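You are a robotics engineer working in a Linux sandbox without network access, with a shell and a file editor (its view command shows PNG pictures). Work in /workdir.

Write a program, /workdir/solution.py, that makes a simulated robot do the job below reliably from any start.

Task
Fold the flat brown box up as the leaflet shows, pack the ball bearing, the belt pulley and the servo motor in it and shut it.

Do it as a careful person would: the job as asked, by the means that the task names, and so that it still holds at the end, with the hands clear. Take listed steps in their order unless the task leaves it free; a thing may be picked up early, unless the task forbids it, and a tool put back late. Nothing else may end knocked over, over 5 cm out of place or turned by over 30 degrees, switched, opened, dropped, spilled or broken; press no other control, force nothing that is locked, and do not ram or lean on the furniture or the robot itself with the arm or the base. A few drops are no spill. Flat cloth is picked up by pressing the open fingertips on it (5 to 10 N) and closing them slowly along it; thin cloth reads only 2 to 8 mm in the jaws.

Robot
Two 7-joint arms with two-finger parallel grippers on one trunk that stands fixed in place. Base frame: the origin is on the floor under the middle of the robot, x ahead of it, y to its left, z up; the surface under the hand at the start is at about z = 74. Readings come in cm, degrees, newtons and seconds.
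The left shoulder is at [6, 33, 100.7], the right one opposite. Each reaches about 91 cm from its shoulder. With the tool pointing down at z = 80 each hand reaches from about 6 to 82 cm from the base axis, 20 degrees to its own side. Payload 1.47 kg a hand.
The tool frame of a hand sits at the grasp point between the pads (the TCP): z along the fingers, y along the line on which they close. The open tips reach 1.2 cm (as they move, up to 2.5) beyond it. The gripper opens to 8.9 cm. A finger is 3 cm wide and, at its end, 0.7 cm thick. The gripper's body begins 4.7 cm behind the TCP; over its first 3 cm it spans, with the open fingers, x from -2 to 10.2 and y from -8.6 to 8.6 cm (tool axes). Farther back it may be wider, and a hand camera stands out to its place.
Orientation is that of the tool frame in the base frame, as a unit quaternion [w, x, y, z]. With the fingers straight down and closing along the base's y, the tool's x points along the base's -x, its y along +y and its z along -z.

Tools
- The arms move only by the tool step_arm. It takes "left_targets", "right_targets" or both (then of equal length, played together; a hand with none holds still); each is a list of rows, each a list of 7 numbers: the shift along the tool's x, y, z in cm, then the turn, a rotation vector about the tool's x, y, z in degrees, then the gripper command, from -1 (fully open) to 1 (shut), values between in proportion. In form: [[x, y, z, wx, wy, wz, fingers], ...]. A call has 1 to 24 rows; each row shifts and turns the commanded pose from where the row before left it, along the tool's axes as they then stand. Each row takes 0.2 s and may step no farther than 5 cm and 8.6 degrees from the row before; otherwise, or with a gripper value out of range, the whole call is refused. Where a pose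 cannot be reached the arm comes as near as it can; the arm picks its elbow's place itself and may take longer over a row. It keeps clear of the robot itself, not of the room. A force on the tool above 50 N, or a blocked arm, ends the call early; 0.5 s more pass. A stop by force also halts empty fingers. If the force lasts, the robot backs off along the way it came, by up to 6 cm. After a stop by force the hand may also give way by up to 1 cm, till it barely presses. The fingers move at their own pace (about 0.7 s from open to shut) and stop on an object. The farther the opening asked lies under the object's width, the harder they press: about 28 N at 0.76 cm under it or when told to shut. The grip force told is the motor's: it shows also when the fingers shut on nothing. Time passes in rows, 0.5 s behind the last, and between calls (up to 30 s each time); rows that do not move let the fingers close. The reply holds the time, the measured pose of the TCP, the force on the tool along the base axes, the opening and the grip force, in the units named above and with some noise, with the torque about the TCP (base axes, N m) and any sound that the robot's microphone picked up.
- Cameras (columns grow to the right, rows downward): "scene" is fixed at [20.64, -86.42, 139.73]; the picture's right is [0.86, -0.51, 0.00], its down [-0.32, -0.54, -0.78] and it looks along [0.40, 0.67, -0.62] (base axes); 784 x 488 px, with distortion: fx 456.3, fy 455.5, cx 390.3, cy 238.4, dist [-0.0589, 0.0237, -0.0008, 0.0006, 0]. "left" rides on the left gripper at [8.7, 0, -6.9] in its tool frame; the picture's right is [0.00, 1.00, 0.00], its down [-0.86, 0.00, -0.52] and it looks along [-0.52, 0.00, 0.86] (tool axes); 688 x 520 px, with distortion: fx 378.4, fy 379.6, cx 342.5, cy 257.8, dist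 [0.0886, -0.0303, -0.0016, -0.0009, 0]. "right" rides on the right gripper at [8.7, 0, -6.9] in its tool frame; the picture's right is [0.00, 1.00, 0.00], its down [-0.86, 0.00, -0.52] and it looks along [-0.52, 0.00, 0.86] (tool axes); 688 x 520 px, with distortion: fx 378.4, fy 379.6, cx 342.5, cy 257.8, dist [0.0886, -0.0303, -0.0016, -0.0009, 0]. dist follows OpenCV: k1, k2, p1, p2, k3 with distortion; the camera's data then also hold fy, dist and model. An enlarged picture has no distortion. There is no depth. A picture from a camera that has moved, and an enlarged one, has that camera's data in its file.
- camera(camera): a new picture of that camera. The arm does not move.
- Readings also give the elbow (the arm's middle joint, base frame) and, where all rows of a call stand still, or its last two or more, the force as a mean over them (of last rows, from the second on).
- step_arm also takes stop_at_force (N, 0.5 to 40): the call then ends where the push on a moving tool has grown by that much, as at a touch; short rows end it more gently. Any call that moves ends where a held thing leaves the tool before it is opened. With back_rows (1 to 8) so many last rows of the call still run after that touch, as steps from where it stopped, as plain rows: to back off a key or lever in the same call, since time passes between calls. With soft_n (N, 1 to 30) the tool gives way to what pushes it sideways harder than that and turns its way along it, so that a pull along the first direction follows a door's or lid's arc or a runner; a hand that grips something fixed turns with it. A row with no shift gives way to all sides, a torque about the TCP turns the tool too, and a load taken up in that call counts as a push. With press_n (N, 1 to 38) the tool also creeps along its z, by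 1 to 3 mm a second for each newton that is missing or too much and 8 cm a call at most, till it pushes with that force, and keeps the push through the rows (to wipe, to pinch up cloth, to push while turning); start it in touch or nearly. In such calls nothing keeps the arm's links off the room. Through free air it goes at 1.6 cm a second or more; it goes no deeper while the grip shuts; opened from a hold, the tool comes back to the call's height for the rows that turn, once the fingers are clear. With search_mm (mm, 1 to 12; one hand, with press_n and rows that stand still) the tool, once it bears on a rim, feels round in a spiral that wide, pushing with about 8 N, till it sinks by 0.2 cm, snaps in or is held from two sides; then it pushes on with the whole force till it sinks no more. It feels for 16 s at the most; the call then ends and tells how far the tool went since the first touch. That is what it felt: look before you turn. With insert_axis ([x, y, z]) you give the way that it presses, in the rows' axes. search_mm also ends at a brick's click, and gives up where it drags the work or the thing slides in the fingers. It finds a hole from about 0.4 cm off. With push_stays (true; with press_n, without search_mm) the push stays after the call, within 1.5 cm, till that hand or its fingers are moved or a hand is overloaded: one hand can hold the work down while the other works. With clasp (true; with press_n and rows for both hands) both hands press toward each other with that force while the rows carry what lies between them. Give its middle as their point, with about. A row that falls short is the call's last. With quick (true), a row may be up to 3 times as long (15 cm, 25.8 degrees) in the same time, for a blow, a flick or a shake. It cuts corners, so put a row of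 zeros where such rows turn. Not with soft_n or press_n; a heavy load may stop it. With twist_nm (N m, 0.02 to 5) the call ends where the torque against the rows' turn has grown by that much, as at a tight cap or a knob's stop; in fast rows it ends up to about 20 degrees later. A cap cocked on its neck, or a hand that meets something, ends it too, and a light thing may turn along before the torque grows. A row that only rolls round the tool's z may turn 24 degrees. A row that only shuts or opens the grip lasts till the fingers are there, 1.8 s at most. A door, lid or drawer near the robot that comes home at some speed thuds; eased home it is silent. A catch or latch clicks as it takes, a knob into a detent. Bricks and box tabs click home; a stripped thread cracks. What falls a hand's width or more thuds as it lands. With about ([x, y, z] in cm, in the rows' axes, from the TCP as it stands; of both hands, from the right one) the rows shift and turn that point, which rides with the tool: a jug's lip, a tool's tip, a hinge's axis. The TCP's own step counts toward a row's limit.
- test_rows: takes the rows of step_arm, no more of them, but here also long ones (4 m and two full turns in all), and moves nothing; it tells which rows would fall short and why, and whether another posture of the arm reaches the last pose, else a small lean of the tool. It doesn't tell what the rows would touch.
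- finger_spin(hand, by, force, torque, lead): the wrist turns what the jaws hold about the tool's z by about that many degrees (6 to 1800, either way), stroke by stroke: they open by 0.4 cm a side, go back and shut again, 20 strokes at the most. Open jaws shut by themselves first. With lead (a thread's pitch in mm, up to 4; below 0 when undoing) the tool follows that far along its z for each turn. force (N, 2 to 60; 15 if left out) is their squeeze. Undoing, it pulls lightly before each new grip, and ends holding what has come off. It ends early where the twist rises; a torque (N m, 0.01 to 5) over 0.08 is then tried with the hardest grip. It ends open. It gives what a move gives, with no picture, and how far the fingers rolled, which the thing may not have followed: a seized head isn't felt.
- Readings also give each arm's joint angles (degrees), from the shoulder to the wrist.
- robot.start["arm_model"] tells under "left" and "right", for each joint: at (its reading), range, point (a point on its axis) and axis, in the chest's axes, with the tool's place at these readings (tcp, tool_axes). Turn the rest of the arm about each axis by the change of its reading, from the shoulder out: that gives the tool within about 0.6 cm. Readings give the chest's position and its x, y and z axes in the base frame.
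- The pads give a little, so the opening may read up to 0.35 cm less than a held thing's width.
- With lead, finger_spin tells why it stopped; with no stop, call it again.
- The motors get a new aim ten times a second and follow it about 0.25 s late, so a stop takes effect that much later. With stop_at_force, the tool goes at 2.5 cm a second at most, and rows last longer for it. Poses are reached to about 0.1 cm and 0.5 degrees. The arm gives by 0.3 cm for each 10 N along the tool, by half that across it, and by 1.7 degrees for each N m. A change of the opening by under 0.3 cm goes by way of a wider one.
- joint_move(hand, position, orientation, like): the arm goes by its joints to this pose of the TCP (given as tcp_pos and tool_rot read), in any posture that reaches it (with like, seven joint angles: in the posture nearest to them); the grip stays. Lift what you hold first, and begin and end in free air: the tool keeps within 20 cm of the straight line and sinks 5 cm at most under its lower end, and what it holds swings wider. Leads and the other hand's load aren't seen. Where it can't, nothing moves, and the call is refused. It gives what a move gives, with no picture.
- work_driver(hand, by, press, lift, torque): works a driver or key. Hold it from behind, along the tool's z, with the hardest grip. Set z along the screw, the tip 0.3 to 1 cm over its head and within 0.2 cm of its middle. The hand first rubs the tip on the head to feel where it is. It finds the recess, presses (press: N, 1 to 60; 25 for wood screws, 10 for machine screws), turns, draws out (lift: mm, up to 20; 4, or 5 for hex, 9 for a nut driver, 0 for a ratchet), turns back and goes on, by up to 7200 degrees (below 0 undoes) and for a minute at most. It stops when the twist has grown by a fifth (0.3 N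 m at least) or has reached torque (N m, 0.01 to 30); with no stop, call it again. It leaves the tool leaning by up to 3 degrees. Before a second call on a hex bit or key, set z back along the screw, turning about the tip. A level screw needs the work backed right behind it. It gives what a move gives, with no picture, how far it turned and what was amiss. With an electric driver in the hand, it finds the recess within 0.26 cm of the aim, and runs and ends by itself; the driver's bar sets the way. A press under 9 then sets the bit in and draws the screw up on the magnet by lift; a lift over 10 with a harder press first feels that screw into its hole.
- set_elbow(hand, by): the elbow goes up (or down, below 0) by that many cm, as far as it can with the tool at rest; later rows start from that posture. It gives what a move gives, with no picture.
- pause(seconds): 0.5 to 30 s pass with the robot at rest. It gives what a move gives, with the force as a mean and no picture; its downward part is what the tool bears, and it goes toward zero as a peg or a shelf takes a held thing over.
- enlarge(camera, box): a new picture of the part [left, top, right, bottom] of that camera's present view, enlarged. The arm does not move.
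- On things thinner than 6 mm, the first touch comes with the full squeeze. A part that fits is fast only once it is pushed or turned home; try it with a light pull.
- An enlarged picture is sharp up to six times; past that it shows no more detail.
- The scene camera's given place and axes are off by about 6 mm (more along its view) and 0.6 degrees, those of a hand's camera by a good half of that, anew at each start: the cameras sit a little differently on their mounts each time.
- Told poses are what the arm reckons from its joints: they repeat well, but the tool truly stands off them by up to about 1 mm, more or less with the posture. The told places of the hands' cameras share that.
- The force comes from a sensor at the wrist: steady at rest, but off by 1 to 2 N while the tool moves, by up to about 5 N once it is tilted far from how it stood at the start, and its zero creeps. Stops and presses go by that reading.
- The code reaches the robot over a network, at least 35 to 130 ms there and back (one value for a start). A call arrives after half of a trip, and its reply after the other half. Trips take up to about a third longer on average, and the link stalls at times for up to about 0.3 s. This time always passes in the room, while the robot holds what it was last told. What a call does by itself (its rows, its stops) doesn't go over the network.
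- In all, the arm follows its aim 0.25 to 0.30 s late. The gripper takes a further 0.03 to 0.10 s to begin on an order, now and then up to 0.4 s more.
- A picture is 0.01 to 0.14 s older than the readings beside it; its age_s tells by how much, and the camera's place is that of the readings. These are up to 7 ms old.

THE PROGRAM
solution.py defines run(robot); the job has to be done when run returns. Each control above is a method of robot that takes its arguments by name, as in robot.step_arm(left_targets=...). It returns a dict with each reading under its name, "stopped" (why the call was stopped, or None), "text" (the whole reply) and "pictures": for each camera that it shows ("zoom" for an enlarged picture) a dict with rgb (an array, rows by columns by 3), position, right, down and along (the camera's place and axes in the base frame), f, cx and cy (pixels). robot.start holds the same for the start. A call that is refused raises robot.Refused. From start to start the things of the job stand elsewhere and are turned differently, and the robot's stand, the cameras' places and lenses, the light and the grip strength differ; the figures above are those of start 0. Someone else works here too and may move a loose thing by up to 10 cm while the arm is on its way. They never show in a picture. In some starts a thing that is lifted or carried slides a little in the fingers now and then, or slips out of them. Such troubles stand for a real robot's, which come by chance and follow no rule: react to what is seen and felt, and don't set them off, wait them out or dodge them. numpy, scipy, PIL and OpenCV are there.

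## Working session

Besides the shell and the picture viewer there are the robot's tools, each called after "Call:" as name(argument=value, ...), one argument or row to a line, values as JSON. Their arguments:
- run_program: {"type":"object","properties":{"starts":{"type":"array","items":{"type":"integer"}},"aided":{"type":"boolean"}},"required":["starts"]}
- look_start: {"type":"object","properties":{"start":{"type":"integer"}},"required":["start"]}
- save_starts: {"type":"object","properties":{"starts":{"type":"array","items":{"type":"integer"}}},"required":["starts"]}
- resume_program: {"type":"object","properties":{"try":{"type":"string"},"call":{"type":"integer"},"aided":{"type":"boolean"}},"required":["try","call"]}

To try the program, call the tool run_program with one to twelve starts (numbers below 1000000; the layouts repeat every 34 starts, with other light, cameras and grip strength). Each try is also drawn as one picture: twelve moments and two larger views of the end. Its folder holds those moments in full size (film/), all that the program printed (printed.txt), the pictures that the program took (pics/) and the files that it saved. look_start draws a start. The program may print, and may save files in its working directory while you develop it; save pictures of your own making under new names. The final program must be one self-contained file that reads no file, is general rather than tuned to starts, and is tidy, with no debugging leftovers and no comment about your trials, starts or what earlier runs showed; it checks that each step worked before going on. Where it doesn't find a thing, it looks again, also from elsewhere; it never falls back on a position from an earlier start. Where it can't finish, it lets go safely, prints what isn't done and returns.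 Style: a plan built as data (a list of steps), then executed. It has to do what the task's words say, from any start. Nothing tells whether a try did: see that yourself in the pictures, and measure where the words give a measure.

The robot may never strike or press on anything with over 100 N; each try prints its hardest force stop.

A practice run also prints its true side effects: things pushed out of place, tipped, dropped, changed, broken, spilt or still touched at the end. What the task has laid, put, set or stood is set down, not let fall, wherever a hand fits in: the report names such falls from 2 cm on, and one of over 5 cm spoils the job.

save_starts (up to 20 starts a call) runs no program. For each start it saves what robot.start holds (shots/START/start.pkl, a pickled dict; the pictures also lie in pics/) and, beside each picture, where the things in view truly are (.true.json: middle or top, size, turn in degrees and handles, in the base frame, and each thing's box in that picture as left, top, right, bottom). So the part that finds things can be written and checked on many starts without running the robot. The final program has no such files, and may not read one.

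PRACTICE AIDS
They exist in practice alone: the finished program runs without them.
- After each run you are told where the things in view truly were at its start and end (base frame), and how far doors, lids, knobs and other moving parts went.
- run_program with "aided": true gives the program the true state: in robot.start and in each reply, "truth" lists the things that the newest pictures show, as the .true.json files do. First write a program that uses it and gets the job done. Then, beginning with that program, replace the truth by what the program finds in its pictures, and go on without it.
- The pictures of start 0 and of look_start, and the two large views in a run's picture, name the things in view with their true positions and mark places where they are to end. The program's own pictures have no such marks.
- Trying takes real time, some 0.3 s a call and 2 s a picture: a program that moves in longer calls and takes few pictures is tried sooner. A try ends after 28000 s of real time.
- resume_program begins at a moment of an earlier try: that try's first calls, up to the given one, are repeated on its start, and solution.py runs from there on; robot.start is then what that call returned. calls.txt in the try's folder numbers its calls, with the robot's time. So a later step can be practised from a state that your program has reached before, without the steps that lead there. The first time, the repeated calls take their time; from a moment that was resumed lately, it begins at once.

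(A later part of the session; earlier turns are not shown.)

```bash
cd /workdir && ls src && wc -l src/* && cat mk.sh && cat src/c_fold.py
```

```text
a_motion.py
b_sight.py
c_fold.py
d_pack.py
e_plan.py
z_dev.py
  240 src/a_motion.py
  317 src/b_sight.py
  395 src/c_fold.py
  128 src/d_pack.py
  195 src/e_plan.py
  103 src/z_dev.py
 1378 total
#!/bin/bash
# mk.sh final | mk.sh "dev args" [extra.py]
cd /workdir; cat src/[a-y]*_*.py > solution.py
if [ "$1" != final ]; then cat src/z_dev.py >> solution.py; if [ -n "$2" ]; then cat $2 >> solution.py; fi; echo "def run(robot): dev(robot,$1)" >> solution.py; fi
python -c "import solution"; rm -f log.txt


FLAT = 15  # degrees up to which a panel is too low for a finger to get under it
# The angle at which each panel comes to rest once it has been folded, and the least that will do.
FOLDED = {"near side": (73, 58), "far side": (73, 58), **{name: (80, 62) for name in PANELS if "ear" in name.split()},
          "front wall": (43, 32), "back wall": (26, 18), "near wing": (90, 72), "far wing": (90, 72), "flap": (55, 35)}


def stands(box, name):
    return box.folds[name] >= FOLDED[name][1]


def between(keys, counts):
    """Rows of numbers that run evenly from each key to the next."""
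    keys = np.array(keys, float)
    return [first + share * (last - first) for first, last, count in zip(keys, keys[1:], counts)
            for share in np.linspace(0, 1, count + 1)[1:]]


def land(job, hand, point, rot, height=10):
    """Sets the shut fingers down on the card."""
    aim = job.box.aim([*point, CARD], rot)
    job.arms.travel(hand, aim.raised(1.0), height)
    touched = job.arms.touch(hand, aim.raised(-0.9))
    if touched is None:
        raise Failed("the card isn't under the fingers")
    return touched


def hold(job, hand, point, rot, force, pull=(0, 0, 0), height=10):
    """Holds the card down, straining by `pull` against what the other hand is about to do."""
    land(job, hand, point, rot, height)
    job.arms.press(hand, force, job.box.rot @ pull)


def let_go(job, hand, opening=3.0):
    aim = job.arms.here(hand).opened(opening)
    job.arms.move({hand: [aim] * 3 + [aim.raised(9)]}, step=2.5, free=True)


def drag_blank(job):
    """Draws the flat blank toward the work place with one fingertip, which slips over it by about two fifths of the way."""
    box = job.box
    way = job.place.origin - box.origin
    way *= min(1.0, 12 / np.linalg.norm(way)) / 0.6
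    start = np.array([0, -7, 0]) - 0.2 * way @ box.rot
    hand, idle = sorted(HANDS, key=lambda hand: np.linalg.norm(box.world(start) - SHOULDERS[hand]))
    azimuth = bearing_of(box.world(start) - SHOULDERS[hand]) - box.yaw
    rest(job, idle)
    touched = land(job, hand, start[:2], down(azimuth, 25, azimuth + 180))
    job.arms.press(hand, 8)
    job.arms.move({hand: touched.shifted(way)}, step=0.9, press_n=8, insert_axis=[float(v) for v in touched.rot.T @ -UP])
    job.arms.rise(hand, 10)
    job.box = Box(*(box.origin + 0.6 * way)[:2], box.yaw, box.folds)


def stands_at(box, place):
    return np.linalg.norm(box.origin - place.origin) < 2.0 and abs(box.yaw - place.yaw) < 5


def on_the_way(box, place):
    """Poses in short steps from where the box stands to a place."""
    count = int(max(np.linalg.norm(place.origin - box.origin), abs(place.yaw - box.yaw) / 2)) + 2
    return [Box(*row, box.folds) for row in np.linspace([*box.origin[:2], box.yaw], [*place.origin[:2], place.yaw], count)]


def carry_box(job, side, place):
    """Takes a raised side between the jaws and slides the box by it."""
    lean = turn([0, 1, 0], side * np.clip(77 - job.box.folds[f"{SIDES[side]} side"], 0, 15))
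    poses = on_the_way(job.box, place)
    path = min(([pose.aim([side * HALF_X, 0, CARD / 2] + lean @ [0, -3, WALL - 2.0], lean @ down(yaw)) for pose in poses]
                for yaw in (-90, 90)), key=lambda path: max(abs(wrist_bend("right", aim)) for aim in path))
    job.arms.travel("right", path[0].opened(5), job.headroom)
    job.arms.move({"right": path[:1] * 4})
    if not 0.1 < job.arms.width("right") < 0.8:
        raise Failed("the side isn't between the jaws")
    job.arms.move({"right": path})
    job.box = poses[-1]
    let_go(job, "right", 4)


class Crease:
    """A crease that lies on the table, with the panel beyond it, as met by the narrow side of the shut fingers."""

    def __init__(self, box, hinge, outward, length, yaw=None):
        self.box, self.hinge, self.out, self.length = box, np.array([*hinge, 0.0]), heading(outward), length
        self.along, self.rot = heading(outward + 90), down(outward if yaw is None else yaw)

    def aim(self, out, height, along=0.0):
        return self.box.aim(self.hinge + (out + PAD) * self.out + along * self.along + height * UP, self.rot)

    def out_of(self, aim):
        return (self.box.local(aim.tip) - self.hinge) @ self.out - PAD

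    def on_panel(self, angle, overlap, along=0.0):
        """The fingers against the outside of the panel, reaching `overlap` down from its edge."""
        c, s = np.cos(np.radians(angle)), np.sin(np.radians(angle))
        if angle <= 90:
            return self.aim(self.length * c + CARD / 2 * s, max(0.2, CARD / 2 * (1 - c) + self.length * s - overlap), along)
        return self.aim((self.length - overlap) * c + CARD / 2 * s, CARD / 2 * (1 - c) + (self.length - overlap) * s, along)


def feel_edge(job, hand, crease):
    """Finds a flat panel's edge by touch and corrects the crease's place. Returns the height at which to push on it."""
    arms, edge = job.arms, crease.length
    arms.travel(hand, crease.aim(edge + 0.8, 0.6), 3)
    on_table = arms.touch(hand, crease.aim(edge + 0.8, -0.4))
    table = on_table.tip[2] - TABLE if on_table else -0.05
    arms.move({hand: [crease.aim(edge + 0.8, table + 0.3), crease.aim(edge + 0.8, table + 0.1)]})
    touched = arms.touch(hand, crease.aim(edge - 0.8, table + 0.1), force=4, step=0.1)
    if touched is None:
        raise Failed("the edge of the card isn't there")
    crease.hinge += (crease.out_of(touched) - edge) * crease.out
    if not on_table:  # the panel overhangs the table, and the fingers may reach lower
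        arms.move({hand: crease.aim(edge + 0.25, 0.2)})
        on_table = arms.touch(hand, crease.aim(edge + 0.25, -0.6))
        table = on_table.tip[2] - TABLE if on_table else -0.5
    return table


def lift_edge(job, hand, crease, push, top, release=True):
    """Pushes on the edge of a flat panel and carries it up by friction. Returns whether it came along."""
    arms, edge = job.arms, crease.length
    out = job.box.rot @ crease.out
    table = feel_edge(job, hand, crease)
    sunk = table - 0.1 - 0.02 * push * out @ outward(hand, arms.here(hand))
    bite = push / 25
    arms.move({hand: [crease.aim(edge + 0.2, table + 0.05)] + [crease.aim(edge + 0.15, table - 0.08)] * 2
               + [crease.aim(edge - bite / 2, (table - 0.1 + sunk) / 2)] + [crease.aim(edge - bite, sunk)] * 3})
    bite += np.clip((push - arms.force(hand) @ out) / 20, 0, 0.6)
    arms.move({hand: [crease.aim(edge - bite, sunk)] * 3})
    for first in range(0, top, 12):
        angles = np.radians(first + np.array([4, 8, 12, 12, 12]))
        arms.move({hand: [crease.aim((edge - bite) * np.cos(a), sunk + (edge - bite) * np.sin(a)) for a in angles]})
        felt = arms.force(hand) @ (out * np.cos(angles[-1]) + UP * np.sin(angles[-1]))
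        if felt < 2.5:
            break
        bite += np.clip((push - np.linalg.norm(arms.force(hand))) / 20, -0.3, 0.3) - 0.08
    if release:
        high = arms.here(hand).tip[2] - TABLE
        arms.move({hand: [crease.aim(edge + 1.1, high), crease.aim(edge + 1.1, 0.3)]}, step=1.0, free=True)
    return felt >= 2.5


def start_fold(job, hand, crease, push, top=48):
    """Gives a flat panel a first bend, so that a finger fits under its edge."""
    if not any(lift_edge(job, hand, crease, push * share, top) for share in (1.0, 1.15, 0.85)):
        raise Failed("the panel didn't come up")


def sweep(job, hand, crease, peak, slide=0.0):
    """Pushes a lifted panel over to `peak` degrees, sliding along it away from the other hand, and lets it come back."""
    out = job.box.rot @ crease.out
    path = [crease.on_panel(a, np.interp(a, [10, 60], [0.7, 1.2]), np.interp(a, [60, 120], [0, slide]))
            .shifted(-np.interp(a, [35, 75], [0.7, 0]) * out) for a in np.linspace(10, peak, 22)]
    job.arms.move({hand: path[:1] + path + path[-1:]})
    back = [crease.on_panel(a, 1.2, slide) for a in np.arange(min(peak, 180) - 13, 60, -15)]
    job.arms.move({hand: back + [back[-1].raised(7)]}, free=True)


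Roles = namedtuple("Roles", "worker holder crease slide point rot")


def roles_for_side(box, side):
    """Which hand folds a side and which holds the floor, so that both reach and the arms stay apart; None if they can't."""
    way, choices = 0 if side > 0 else 180, []
    for worker, holder, flip in (("right", "left", 1), ("left", "right", -1)):
        azimuth = bearing_of(box.world([side * 16, 0, 0]) - SHOULDERS[worker]) - box.yaw
        crease = Crease(box, [side * HALF_X, 0], way, WALL, azimuth + np.clip((way - azimuth + 180) % 360 - 180, -160, 160))
        roles = Roles(worker, holder, crease, -5 * side * flip, (-0.25 - 1.25 * side, 2.5 * flip), down(20 * flip, 20, 110 * flip))
        holding = box.aim([*roles.point, 0], roles.rot)
        working = crease.aim(WALL + 0.8, 0), crease.on_panel(153, 1.2, roles.slide)
        gap = min(arm_gap({worker: aim, holder: holding}) for aim in working)
        if gap > 12 and in_reach(holder, holding) and all(in_reach(worker, aim) for aim in working):
            choices.append((min(gap, 14), worker == "right", roles))
    return max(choices)[2] if choices else None


def fold_side(job, side):
    arms, roles = job.arms, roles_for_side(job.box, side)
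    if roles is None:
        raise Failed("the side is out of reach")
    if roles.holder == "right":
        arms.travel("right", job.box.aim([0, -14, 12], roles.rot))
    arms.travel(roles.worker, roles.crease.aim(WALL + 0.8, 3))
    hold(job, roles.holder, roles.point, roles.rot, 31, 0.5 * roles.crease.out)
    if job.box.folds[f"{SIDES[side]} side"] < FLAT:
        start_fold(job, roles.worker, roles.crease, 14)
    sweep(job, roles.worker, roles.crease, 153, roles.slide)
    arms.rise(roles.holder, 10)


def fold_ear(job, hand, side, end):
    """Takes an ear by its top edge and rolls it round its crease, far enough for it to spring back to square."""
    arms, box, name = job.arms, job.box, f"{SIDES[side]} {ENDS[end]} ear"
    lean = turn([0, 1, 0], 5 * side)
    foot = np.array([side * HALF_X, end * EAR_Y, CARD / 2])

    def at(angle, opening=0.0, height=WALL - 1.7):
        roll = lean @ turn(UP, side * end * angle)
        return box.aim(foot + roll @ [0, end * 4.2, height], roll @ down(-90 * side * end), opening)

    if stands(box, name):
        return
    first = max(0.0, box.folds[name])
    arms.travel(hand, at(first, 5))
    arms.move({hand: [at(first)] * 4})
    if not 0.1 < arms.width(hand) < 0.8:
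        raise Failed("the ear isn't between the jaws")
    arms.move({hand: [at(angle) for angle in np.linspace(first, 152, 20)] + [at(152)] * 2})
    arms.move({hand: [at(angle) for angle in np.linspace(152, 82, 10)] + [at(82, 2)] * 3 + [at(82, 2, 12)]}, step=2.5, free=True)


def fold_ears(job):
    job.arms.travel("right", job.box.aim([5, -14, 12], down(0)))
    hold(job, "left", [-3, 12.5], down(20, 25, 110), 10)
    for side, end in ((1, 1), (1, -1), (-1, -1)):
        fold_ear(job, "right", side, end)
    hold(job, "right", [2, -5], down(0, 25, -90), 10)
    job.arms.rise("left", 10)
    fold_ear(job, "left", -1, 1)
    job.arms.rise("right", 12)


def lift_front(job):
    arms, box = job.arms, job.box
    arms.travel("left", box.aim([0, 21, 10], down(90)))
    hold(job, "right", [0, -3], down(0, 28, -90), 26, [0, 0.4, 0])
    if box.folds["front wall"] + box.folds["wall top"] < FLAT:
        start_fold(job, "left", Crease(box, [0, HALF_Y + WALL], 90, 5.74), 10.5, 60)
    sweep(job, "left", Crease(box, [0, HALF_Y], 90, 11.05), 116)
    arms.rise("right", 11)


# The ways of the finger that rolls the front over and tucks it in: rows to get there, its tip's x, y and z, the opening, lean and yaw.
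ROLL_WAY = [(0, -4.9, 18.0, 5.2, 8.6, 0, 90), (2, -4.9, 16.0, 5.2, 8.6, 0, 90), (5, -4.9, 12.3, 7.4, 8.6, 20, 90),
            (6, -4.9, 7.0, 8.2, 8.6, 28, 90), (3, -2.5, 7.0, 8.2, 8.6, 28, 90), (3, -2.4, 5.3, 7.3, 8.6, 25, 90),
            (3, -2.5, 4.2, 6.3, 8.6, 23, 90), (4, -2.9, 3.8, 5.25, 8.6, 22, 90), (3, -5.5, 3.7, 5.2, 8.6, 22, 90),
            (6, -5.5, 3.3, 5.1, 8.6, 24, 45), (6, -5.5, 3.55, 4.9, 8.6, 25, 0), (6, -5.5, 3.6, 4.8, 6.2, 30, 0)]
# A front that has sprung back from an earlier roll is bent like a hook, and has to be met lower down.
HOOK_WAY = [(0, -4.9, 14.0, 5.1, 8.6, 22, 90), (8, -4.9, 6.5, 5.3, 8.6, 22, 90), (3, -2.4, 5.3, 5.2, 8.6, 22, 90),
            (3, -2.4, 3.8, 4.7, 8.6, 22, 90), (3, -5.5, 3.7, 4.6, 8.6, 22, 90), (6, -5.5, 3.6, 4.2, 8.6, 22, 45),
            (6, -5.5, 4.2, 3.8, 8.6, 21, 0), (6, -5.5, 4.2, 3.8, 5.5, 28, 0)]
TUCK_WAY = [ROLL_WAY[-1], (2, -5.5, 4.0, 4.0, 5.8, 30, 0), (2, -5.5, 4.75, 3.1, 4.85, 28, 0), (2, -5.5, 5.45, 2.3, 3.85, 21, 0),
            (2, -5.5, 5.95, 1.6, 3.1, 12, 0), (2, -5.5, 6.45, 0.7, 2.5, 0, 0)]


def fingertip_at(box, x, y, z, opening, lean, yaw):
    rot = down(yaw, lean, yaw + 90)
    return box.aim([x, y + PAD * np.sin(np.radians(yaw)), z] - rot[:, 1] * opening / 2, rot, opening)


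def follow(job, way, limit=np.inf):
    """Leads the left hand along a way. Stops where the card bears it up harder than `limit`, and returns whether it got through."""
    for (_, *last), (count, *following) in zip(way, way[1:]):
        job.arms.move({"left": [fingertip_at(job.box, *row) for row in between([last, following], [count])]})
        if job.arms.force("left")[2] > limit:
            return False
    return True


def tuck_inner_wall(job):
    """Turns the inner wall down between the jaws. A finger that curls under the load is lifted and set on anew."""
    for limit in (13, 16, 19):
        if follow(job, TUCK_WAY, limit):
            return
        start = fingertip_at(job.box, *TUCK_WAY[0][1:])
        job.arms.move({"left": [start, start.raised(0.5)]}, step=0.8, swing=5)
    raise Failed("the inner wall doesn't go down")


def latch_front(job):
    """Pinches the double wall, rocks it and presses on its top till both tabs have clicked."""
    arms, latched = job.arms, job.arms.clicks + 2

    def astride(lean, opening=0.0, height=0.7, y=8.2, x=-5.5):
        return job.box.aim([x, y, height], down(0, lean, 90), opening)

    arms.move({"left": [astride(0, 1.5, 0.6, 8.0)] * 2 + [astride(0)] * 4})
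    if arms.width("left") > 3.2:
        raise Failed("the double wall doesn't close")
    for _ in range(3):
        if arms.clicks < latched:
            arms.move({"left": [astride(lean, 0, 0.7 + lean / 30) for lean in (3, 6, 9, 12, 12)]})
            arms.move({"left": [astride(lean) for lean in (8, 4, 0, -4, -4, 0, 0)]})
    arms.move({"left": [astride(0, 3)] * 3 + [astride(0, 3, 7.5)] + [astride(0, 0, 7.5)] * 2}, free=True)
    for x, force in ((-5, 8), (4, 8), (-5, 18), (4, 18)):
        if arms.clicks < latched:
            arms.move({"left": astride(0, 0, 7.5, x=x)})
            arms.touch("left", astride(0, 0, 4.5, x=x), force=force)
            arms.rise("left", 2)
    arms.rise("left", 6)
    job.latched = arms.clicks >= latched


def roll_front(job):
    """One finger rolls the front wall over the ears while the other keeps the near side upright, then backs the wall."""
    arms, box = job.arms, job.box
    far_side = box.aim([HALF_X, -2, 2.2], down(-90))
    arms.travel("right", far_side.opened(5).shifted(box.rot @ [0.7, 0, 0]))
    arms.move({"right": [far_side] * 5})
    way = HOOK_WAY if box.folds["wall top"] + box.folds["inner wall"] > 70 else ROLL_WAY
    arms.travel("left", fingertip_at(box, *way[0][1:]), 13)
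    follow(job, way)
    tuck_inner_wall(job)
    latch_front(job)
    let_go(job, "right")


def raise_back(job):
    """Creases the back wall, by tipping the tray up while the right hand holds the lid on the table."""
    arms, box = job.arms, job.box
    crease = Crease(box, [0, -HALF_Y], 90, 2 * HALF_Y + CARD / 2)
    arms.travel("left", crease.aim(crease.length + 0.8, 8))
    hold(job, "right", [0, -27], down(0, 30, -90), 20, [0, 0.3, 0])
    if not lift_edge(job, "left", crease, 7, 24, release=False):
        raise Failed("the tray didn't come up")
    up = [crease.on_panel(a, np.interp(a, [24, 50], [0.3, 1.2])).shifted(box.rot @ [0, np.interp(a, [24, 50], [-0.3, 0]), 0])
          for a in np.linspace(26, 88, 16)]
    for leg in (up[:4], up[4:8], up[8:12], up[12:]):
        arms.move({"left": leg + leg[-1:]})
    arms.move({"left": [crease.on_panel(a, 1.2) for a in np.linspace(85, 15, 13)]})


# For each panel on the lid: its crease's middle, the way out from it and its length; how hard to push, how far to fold and slide.
LID_PANELS = {"near wing": (([-9.68, -21.5], 180, 4.42), 13, 185, 4.5),
              "flap": (([0, -30.24], -90, 4.46), 15, 115, 0),
              "far wing": (([9.68, -21.5], 0, 4.42), 13, 185, -4.5)}


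def crease_lid(job):
    arms, box = job.arms, job.box
    if not stands(box, "back wall"):
        raise_back(job)
    else:
        rest(job, "right")
    land(job, "left", [0, -18.5], down(20, 30, 115), 16)
    arms.rise("right", 8)
    for name, (place, push, peak, slide) in LID_PANELS.items():
        if not stands(box, name):
            crease = Crease(box, *place)
            round_holder = [box.aim([-15, -38, 12], down(0))] if name == "near wing" else []
            for aim in round_holder + [crease.aim(crease.length + 0.8, 3)]:
                arms.travel("right", aim)
            arms.press("left", 28, box.rot @ crease.out * 0.45)
            if box.folds[name] < FLAT:
                start_fold(job, "right", crease, push)
            sweep(job, "right", crease, peak, slide)
            arms.press("left", 28)
            for aim in round_holder:
                arms.travel("right", aim)
    arms.rise("right", 10)
    arms.rise("left", 10, step=0.8)


def level_tray(job):
    """The lid can just balance the tipped-up tray; a stroke along the front wall's way brings that down."""
    job.arms.travel("left", job.box.aim([0, 3.9, 16], down(90)), 16)
    job.arms.move({"left": [job.box.aim(point, down(90)) for point in ([0, 3.9, 13], [0, 6.2, 9.5], [0, 7.5, 7.5])]},
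                  step=0.6, free=True, stop_at_force=8)


def shut_lid(job):
    arms, box = job.arms, job.box
    hinge = np.array([0, -HALF_Y, 5.46])

    def on_lid(back, lid, reach):
        swung = turn([1, 0, 0], -back - lid)
        point = [0, -HALF_Y, CARD / 2] + turn([1, 0, 0], -back) @ [0, -5.31, 0] + swung @ [0, -reach, -CARD / 2]
        rot = down(-90, 35, -90)
        side = 1 if back + lid < 145 else -1
        return box.aim(point + side * PAD * (rot[:, 0] - swung[:, 1]), rot)

    def at_flap(slope):
        edge = hinge + turn([1, 0, 0], 26) @ [0, 16.28, 0] + turn([1, 0, 0], -slope) @ [0, 4.5, 0]
        return box.aim([0, edge[1] + 0.15 + PAD, max(6.0, edge[2] - 2.0)], down(90))

    stop = box.aim([0, 8.9, 5.7], down(90, 20, 90))
    arms.travel("left", stop.raised(0.8))
    arms.touch("left", stop.raised(-0.6))
    arms.press("left", 8)
    arms.travel("right", on_lid(14, 0, 12.7).shifted(box.rot @ [0, -6, 0]), 18)
    keys = [(14, 0, 12.7), (90, 0, 12.7), (90, 20, 12), (90, 48, 7), (90, 52, 7)]
    arms.move({"right": [on_lid(*row) for row in keys[:1] + between(keys, [14, 5, 8, 1])]})
    arms.rise("left", 3)
    arms.move({"left": box.aim([0, 14.5, 8.5], down(90))})
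    arms.move({"right": [on_lid(90, lid, 7) for lid in np.linspace(52, 64, 5)]})
    arms.move({"left": [at_flap(slope) for slope in np.linspace(15, 76, 12)]})
    arms.move({"right": [on_lid(90, lid, 7) for lid in np.linspace(64, 86, 9)]})
    arms.move({"left": [box.aim([0, 10.5, 6.6], down(90)), box.aim([0, 10.5, 11], down(90))]})
    arms.rise("right", 10)
    arms.travel("right", box.aim([0, -22, 16], down(-90)))
    arms.move({"left": [box.aim([0, 5.5, 11], down(90))]})
    arms.touch("left", box.aim([0, 5.5, 5.3], down(90)), force=12, step=0.4)
    arms.rise("left", 8)
```

```bash
cd /workdir && cat src/a_motion.py && cat src/e_plan.py
```

```text
import re
from collections import namedtuple
from contextlib import suppress
from functools import partial

import cv2
import numpy as np
from scipy.spatial.distance import cdist
from scipy.spatial.transform import Rotation

HANDS = ("left", "right")
SHOULDERS = {"left": np.array([6.0, 33.0, 100.7]), "right": np.array([6.0, -33.0, 100.7])}
TABLE = 74.0
JAW_SPAN = 8.9
PAD = 1.5  # half a finger's width
REACH = 69.5  # level distance from a shoulder at which the wrist still moves freely
GIVE = 0.038  # cm that a hand strays outward for each newton it presses down
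UP = np.array([0.0, 0.0, 1.0])


class Failed(Exception):
    """A step could not be done."""


def turn(axis, degrees):
    """Rotation matrix for a turn about an axis."""
    axis = np.asarray(axis, float)
    return cv2.Rodrigues(np.radians(degrees) * axis / np.linalg.norm(axis))[0]


def heading(degrees):
    """Level unit vector."""
    return np.array([np.cos(np.radians(degrees)), np.sin(np.radians(degrees)), 0.0])


def down(yaw=0.0, lean=0.0, toward=0.0):
    """Tool pointing down, its camera toward `yaw`, its wrist leaning by `lean` toward `toward`."""
    return turn(heading(toward + 90), lean) @ turn(UP, yaw) @ np.diag([1.0, -1.0, -1.0])


def finger_length(opening):
    """How far the fingertips stand out beyond the TCP."""
    return np.sqrt(5.5 ** 2 - (opening / 2 - 0.85) ** 2) - 3.0


def outward(hand, aim):
    """Level direction from a hand's shoulder to an aim."""
    way = (aim.tcp - SHOULDERS[hand]) * [1, 1, 0]
    return way / np.linalg.norm(way)


def bearing_of(vector):
    return np.degrees(np.arctan2(vector[1], vector[0]))


def wrist_bend(hand, aim):
    """How far the wrist is turned from having the camera on the side away from the shoulder."""
    return (bearing_of(aim.rot[:, 0]) - bearing_of(outward(hand, aim)) + 180) % 360 - 180


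def wrist_turn(hand, aim):
    """The tool's yaw, counted so that the wrist never has to turn the camera through the direction of its shoulder."""
    return bearing_of(outward(hand, aim)) + wrist_bend(hand, aim)


def arm_line(hand, aim):
    """Points along an arm as seen from above, from its shoulder to its wrist."""
    return np.linspace(SHOULDERS[hand], aim.tip - 27 * aim.rot[:, 2], 30)[:, :2]


def in_reach(hand, aim):
    line = arm_line(hand, aim)
    return np.linalg.norm(line[-1] - line[0]) <= REACH


def arm_gap(aims):
    """How near the two arms come to each other, as seen from above."""
    left, right = (arm_line(hand, aims[hand]) for hand in HANDS)
    return np.linalg.norm(left[:, None] - right, axis=-1).min()


class Aim:
    """A pose of a hand, given by the point between its fingertips, and the opening of its jaws."""

    def __init__(self, tip, rot, opening=0.0):
        self.tip, self.rot, self.opening = np.asarray(tip, float), rot, opening
        self.tcp = self.tip - finger_length(opening) * rot[:, 2]

    @classmethod
    def at_tcp(cls, tcp, rot, opening):
        return cls(tcp + finger_length(opening) * rot[:, 2], rot, opening)

    def shifted(self, by):
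        return Aim(self.tip + by, self.rot, self.opening)

    def raised(self, by):
        return self.shifted(by * UP)

    def opened(self, opening):
        return Aim(self.tip, self.rot, opening)


class Arms:
    """Moves the hands along paths of aims and keeps track of what they were last told."""

    def __init__(self, robot):
        self.robot, self.reply = robot, robot.start
        self.told, self.opening, self.strain, self.clicks = {}, {}, {}, 0
        for hand in HANDS:
            self.told[hand] = self.pose(hand)
            self.opening[hand] = self.width(hand) if self.width(hand) > 0.4 else 0.0

    def pose(self, hand):
        w, x, y, z = self.reply[hand + "_tool_rot"]
        return np.array(self.reply[hand + "_tcp_pos"], float), Rotation.from_quat([x, y, z, w]).as_matrix()

    def width(self, hand):
        return self.reply[hand + "_width"]

    def force(self, hand):
        return np.array(self.reply.get(hand + "_mean force", self.reply[hand + "_wrist_force"]), float)

    def here(self, hand):
        """Where the hand is, as an aim."""
        return Aim.at_tcp(*self.pose(hand), self.opening[hand])

    def call(self, control, **arguments):
        self.reply = getattr(self.robot, control)(**arguments)
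        self.clicks += sum(line.count("click") for line in self.reply["text"].splitlines() if line.startswith("heard"))
        return self.reply

    def divide(self, paths, step, swing):
        """Cuts the paths into equally many aims, each within a row's reach of the one before."""
        stops = {hand: [] for hand in paths}
        last = {hand: self.told[hand] for hand in paths}
        for index in range(max(map(len, paths.values()))):
            aims = {hand: path[min(index, len(path) - 1)] for hand, path in paths.items()}
            shifts = {hand: aim.tcp - last[hand][0] for hand, aim in aims.items()}
            turns = {hand: Rotation.from_matrix(last[hand][1].T @ aim.rot).as_rotvec() for hand, aim in aims.items()}
            count = int(np.ceil(max(max(np.linalg.norm(shifts[hand]) / step, np.degrees(np.linalg.norm(turns[hand])) / swing)
                                    for hand in aims) - 1e-6)) or 1
            for hand, aim in aims.items():
                for share in np.linspace(0, 1, count + 1)[1:]:
                    rot = last[hand][1] @ Rotation.from_rotvec(share * turns[hand]).as_matrix()
                    stops[hand].append(Aim.at_tcp(last[hand][0] + share * shifts[hand], rot, aim.opening))
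                last[hand] = aim.tcp, aim.rot
        return stops

    def rows(self, hand, aims):
        rows, (tcp, rot) = [], self.told[hand]
        for aim in aims:
            spin = Rotation.from_matrix(rot.T @ aim.rot).as_rotvec(degrees=True)
            rows.append([float(value) for value in (*(rot.T @ (aim.tcp - tcp)), *spin, 1 - 2 * aim.opening / JAW_SPAN)])
            tcp, rot = aim.tcp, aim.rot
        return rows

    def move(self, paths, step=4.0, swing=8.0, free=False, carrying=False, **options):
        """Plays one path a hand, together. Returns the stop by touch, if one was asked for and came."""
        paths = {hand: path if isinstance(path, list) else [path] for hand, path in paths.items()}
        self.strain = {hand: strain for hand, strain in self.strain.items() if hand not in paths}
        while all(paths.values()):
            paths = self.divide(paths, step, swing)
            done = min(24, *map(len, paths.values()))
            reply = self.call("step_arm", **{hand + "_targets": self.rows(hand, path[:done]) for hand, path in paths.items()},
                              **options)
            stopped = reply["stopped"]
            if any(float(short) > 0.6 for short in re.findall(r"short by ([\d.]+) cm", reply["text"])):
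                self.told = {hand: self.pose(hand) for hand in HANDS}
                raise Failed("a hand can't reach where it should")
            emptied = re.search(r"row (\d+).*left the tool", stopped or "")
            if emptied:
                done = min(done, int(emptied.group(1)))
            for hand, path in paths.items():
                adrift = stopped or "out of reach" in reply["text"] or "press_n" in options or (free and done == len(path))
                self.opening[hand] = path[done - 1].opening
                self.told[hand] = self.pose(hand) if adrift else (path[done - 1].tcp, path[done - 1].rot)
            if stopped and not emptied and "stop_at_force" in options and "limit" not in stopped:
                return stopped
            if stopped and (carrying or not emptied):
                self.told = {hand: self.pose(hand) for hand in HANDS}
                raise Failed(stopped)
            paths = {hand: path[done:] for hand, path in paths.items()}
        return None

    def swing_to(self, hand, aim):
        """Goes through free air by the joints, into a posture with the elbow up; by rows where the joints find no way."""
        side, azimuth = 1 if hand == "left" else -1, bearing_of(outward(hand, aim))
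        like = [-side * azimuth, 10, 0, 110, 0, 60, side * wrist_bend(hand, aim)]
        x, y, z, w = Rotation.from_matrix(aim.rot).as_quat()
        try:
            self.call("joint_move", hand=hand, position=[float(value) for value in aim.tcp],
                      orientation=[float(w), float(x), float(y), float(z)], like=[float(value) for value in like])
            self.told[hand] = self.pose(hand)
        except self.robot.Refused:
            self.travel(hand, aim)

    def touch(self, hand, aim, force=3.0, step=0.15):
        """Creeps toward the aim. Returns where the hand met something, or None."""
        stopped = self.move({hand: aim}, step=step, stop_at_force=force)
        return self.here(hand) if stopped else None

    def press(self, hand, force, pull=(0, 0, 0), tries=3):
        """From a touch, presses straight down until the hand is next moved, straining sideways by `pull` cm."""
        aim = Aim.at_tcp(*self.told[hand], self.opening[hand])
        strain = pull - GIVE * force * outward(hand, aim)
        try:
            self.move({hand: [aim.shifted(strain - self.strain.get(hand, 0))] * 4}, step=0.25, press_n=force, push_stays=True,
                      insert_axis=[float(value) for value in aim.rot.T @ -UP])
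            self.strain[hand] = strain
        except Failed as trouble:
            if tries == 1 or "blocked" not in str(trouble):
                raise
            self.press(hand, 0.9 * force, 0.7 * np.asarray(pull), tries - 1)

    def rise(self, hand, by, step=2.5):
        """Lifts the hand straight up into free air, easing off first if it presses."""
        if hand in self.strain:
            self.press(hand, 6)
        self.told[hand] = self.pose(hand)
        self.move({hand: self.here(hand).raised(by)}, step=step, free=True)

    def route(self, hand, aim, height):
        """A path at a safe height to above the aim, the wrist turning the way that its joint allows."""
        start = self.here(hand)
        twist = wrist_turn(hand, aim) - wrist_turn(hand, start)
        tilt = Rotation.from_matrix(turn(UP, -twist) @ aim.rot @ start.rot.T).as_rotvec()
        first, last = (end.raised(max(0.0, TABLE + height - end.tip[2])) for end in (start, aim))
        count = int(max(abs(twist) / 40, 1)) + 1
        return [Aim(first.tip + share * (last.tip - first.tip),
                    turn(UP, share * twist) @ Rotation.from_rotvec(share * tilt).as_matrix() @ start.rot, aim.opening)
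                for share in np.linspace(0, 1, count + 1)]

    def travel(self, hand, aim, height=10, carrying=False):
        """Takes the hand through free air to above its aim, and then carefully down."""
        self.told[hand] = self.pose(hand)
        path = self.route(hand, aim, height)
        self.move({hand: path}, free=True, carrying=carrying)
        lower = path[-1].tip[2] > aim.tip[2] + 0.01
        if lower and self.move({hand: aim}, step=2.0, free=True, carrying=carrying, stop_at_force=8):
            raise Failed(f"the {hand} hand met something on its way down")


class Job:
    """What the program knows of the work."""

    def __init__(self, robot):
        self.arms = Arms(robot)
        self.cameras = {hand: Camera() for hand in HANDS}
        self.box = self.place = self.bare = self.carried = None
        self.parts, self.latched = {}, False

    @property
    def headroom(self):
        return 18 if self.box is None or self.box.folds["back wall"] > 8 else 13 if self.box.folds["front wall"] > 8 else 10


def overhead(point, height, yaw=0.0, lean=20):
    """The hand, jaws open, with its camera looking down at a point of the table from a height; with less lean, at a slant."""
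    rot = down(yaw, lean, yaw + 180)
    along = rot @ CAMERA_AXIS
    return Aim.at_tcp(np.array([*point[:2], TABLE]) + along * height / along[2] - rot @ CAMERA_PLACE, rot, JAW_SPAN)


def photograph(job, hand):
    return View(job.arms.robot.camera(camera=hand)["pictures"][hand], job.cameras[hand])


def hover(job, hand, aim):
    """Takes an empty hand to a pose well above the work, its arm in a fresh posture."""
    arms, here = job.arms, job.arms.here(hand)
    if np.linalg.norm(here.tip - aim.tip) > 0.5 or not np.allclose(here.rot, aim.rot, atol=0.02):
        lifted = here.raised(max(0.0, TABLE + job.headroom + 5 - here.tip[2]))
        if lifted.tip[2] > here.tip[2] or here.opening != aim.opening:
            arms.move({hand: [lifted, with_jaws(lifted, aim.opening)]}, free=True)
        arms.swing_to(hand, aim)


def look(job, hand, *viewpoint, **options):
    hover(job, hand, overhead(*viewpoint, **options))
    return photograph(job, hand)


def rest(job, hand):
    hover(job, hand, Aim([44, 26 if hand == "left" else -46, TABLE + 24], down(), JAW_SPAN))


LOOKOUTS = [("right", (52, -28)), ("left", (52, 22)), ("left", (62, 2)), ("left", (42, 4)), ("left", (64, 26)), ("right", (62, -40))]
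TRUSTED = 0.7  # share of the box's outline that has to agree with the pictures


def survey(job):
    """Looks over the table, from more places until the blank and all parts have shown, and chooses the work place."""
    views = []
    job.arms.move({hand: with_jaws(job.arms.here(hand), JAW_SPAN) for hand in HANDS})
    for hand, point in LOOKOUTS:
        job.arms.swing_to(hand, overhead(point, 48))
        views.append(photograph(job, hand))
        if len(views) >= 3:
            box, share = find_box(views, Box(*point, 0.0), {}, 180)
            job.parts = find_parts(views, (58, 6), 36)
            if share > TRUSTED and len(job.parts) == len(LOOKS):
                job.box, job.bare = box, bare_table(views)
                edge = DESK.low[0] + DESK.cell * np.median(job.bare[:, job.bare.sum(0) > 40].argmax(0))
                job.place = Box(np.clip(edge + 7.5, 51.0, 54.5), -17.0, 0.0)
                return


def inspect(job, expected):
    """Looks at the box from above and from behind, and from further places while the pictures leave doubt."""
    rest(job, "left")
    views = [look(job, "right", job.box.world([-4, 0, 0]), 30, lean=0)] if "lid" in expected else []
    for count, (x, y, height) in enumerate(((-7, -3, 46), (-7, -21, 46), (0, -10, 52), (-12, 6, 52))):
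        views.append(look(job, "right", np.clip(job.box.origin[:2] + [x, y], (40, -50), (58, 6)), height))
        if count:
            box, share = find_box(views, job.box, expected, 44)
            if share > TRUSTED:
                job.box = box
                job.parts.update(find_parts(views, box.origin, 18))
                return
    raise Failed("the box can't be made out")


def find_part(job, name):
    """Looks at a part from straight above. If it isn't where it was, looks for it from higher up."""
    for point in [point for hand, point in LOOKOUTS if hand == "left"]:
        for _ in range(3):
            at = job.parts[name].at
            job.arms.travel("left", overhead(at, 22, bearing_of(at - SHOULDERS["left"])), job.headroom)
            seen = find_parts([photograph(job, "left")], at, 16)
            job.parts.update(seen)
            if name not in seen:
                break
            if np.linalg.norm(seen[name].at - at) < 4:
                return
        job.parts.update(find_parts([look(job, "left", point, 48)], point, 36))
    raise Failed(f"the {name} isn't to be seen")


def calibrate(job):
    """Learns how the right camera sits on its hand, from views of the box with the hand turned three ways."""
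    rest(job, "left")
    point = np.clip(job.box.world([0, -7, 0])[:2], (46, -32), (53, -12))
    views = [look(job, "right", point, 44, yaw) for yaw in (-70, 0, 80)]
    job.box, share = adjust(views, find_box(views, job.box, {}, 10)[0], calibrate=True)
    job.cameras["right"].calibrated = share > TRUSTED


def back_off(job):
    """Sets down or lets go what the hands hold, and lifts them clear."""
    arms = job.arms
    arms.told = {hand: arms.pose(hand) for hand in HANDS}
    if job.carried and arms.width("left") > 1.5:
        here = arms.here("left")
        with suppress(Failed):
            set_down(job, here.raised(TABLE - here.tip[2]))
    job.carried = None
    for hand in sorted(HANDS, key=lambda hand: abs(arms.force(hand)[2])):
        aim = arms.here(hand)
        if arms.opening[hand] < arms.width(hand) - 0.15:
            aim = with_jaws(aim, min(JAW_SPAN, arms.width(hand) + 2.0))
        with suppress(Failed):
            arms.move({hand: [aim] * 3 + [aim.raised(max(0.0, TABLE + 14 - aim.tip[2]))]}, step=1.0, free=True)
    with suppress(Failed):
        arms.move({hand: arms.here(hand).shifted(-10 * outward(hand, arms.here(hand)) + 6 * UP) for hand in HANDS}, free=True)


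def nothing(job):
    pass


def lid_place(job):
    return Box(*job.place.world([0, 11, 0])[:2], 0.0)


def locked(job):
    return job.latched and job.box.folds["front wall"] > 82


def shut(job):
    return job.box.folds["back wall"] > 82 and abs(job.box.folds["back wall"] + job.box.folds["lid"] - 180) < 5


# `expected` holds the angles at which panels should come to rest, and is None where the step does its own looking.
Step = namedtuple("Step", "what act done expected settle", defaults=[{}, nothing])


def folding(what, act, names, settle=nothing):
    return Step(what, act, lambda job: all(stands(job.box, name) for name in names), {name: FOLDED[name][0] for name in names}, settle)


PLAN = [
    Step("find the blank and the parts", survey, lambda job: job.box is not None, None),
    Step("calibrate the camera", calibrate, lambda job: job.cameras["right"].calibrated, None),
    Step("move the parts out of the way", make_room, lambda job: not strays(job)),
    Step("draw the blank within reach", drag_blank, lambda job: roles_for_side(job.box, -1) is not None),
    folding("fold up the near side", partial(fold_side, side=-1), ["near side"]),
    Step("slide the blank to the work place", lambda job: carry_box(job, -1, job.place), lambda job: stands_at(job.box, job.place)),
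    folding("fold up the far side", partial(fold_side, side=1), ["far side"]),
    folding("turn the ears in", fold_ears, [f"{side} {end} ear" for side in SIDES.values() for end in ENDS.values()]),
    Step("lift the front", lift_front, lambda job: stands(job.box, "front wall"), {"front wall": 43, "wall top": 18, "inner wall": 6}),
    Step("roll the front wall over the ears and lock it", roll_front, locked,
         {"front wall": 90, "wall top": 80, "inner wall": 100, "near side": 89, "far side": 89}),
    Step("slide the tray to the left", lambda job: carry_box(job, 1, lid_place(job)), lambda job: stands_at(job.box, lid_place(job))),
    folding("raise the back wall and fold the lid's wings and flap", crease_lid, ["back wall", *LID_PANELS], level_tray),
    *(Step(f"pack the {name}", partial(pack, name=name), partial(packed, name=name)) for name in PACKING),
    Step("shut the lid", shut_lid, shut, {"back wall": 90, "lid": 90, "flap": 90}),
]
TRIES = 4


def carry_out(job, step):
    """Does a step, looks at what came of it, and tries again if need be. Returns whether it is done."""
    for _ in range(TRIES):
        if step.done(job):
            return True
        try:
            step.act(job)
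        except (Failed, job.arms.robot.Refused) as trouble:
            print(f"Trouble in '{step.what}': {trouble}")
            back_off(job)
        step.settle(job)
        if step.expected is not None:
            inspect(job, step.expected)
    return step.done(job)


def run(robot):
    job, steps = Job(robot), list(PLAN)
    try:
        while steps and carry_out(job, steps[0]):
            steps.pop(0)
    except (Failed, robot.Refused) as trouble:
        print(f"Giving up: {trouble}")
        back_off(job)
    print("Not done: " + "; ".join(step.what for step in steps) if steps else "The box is folded, packed and shut.")
```

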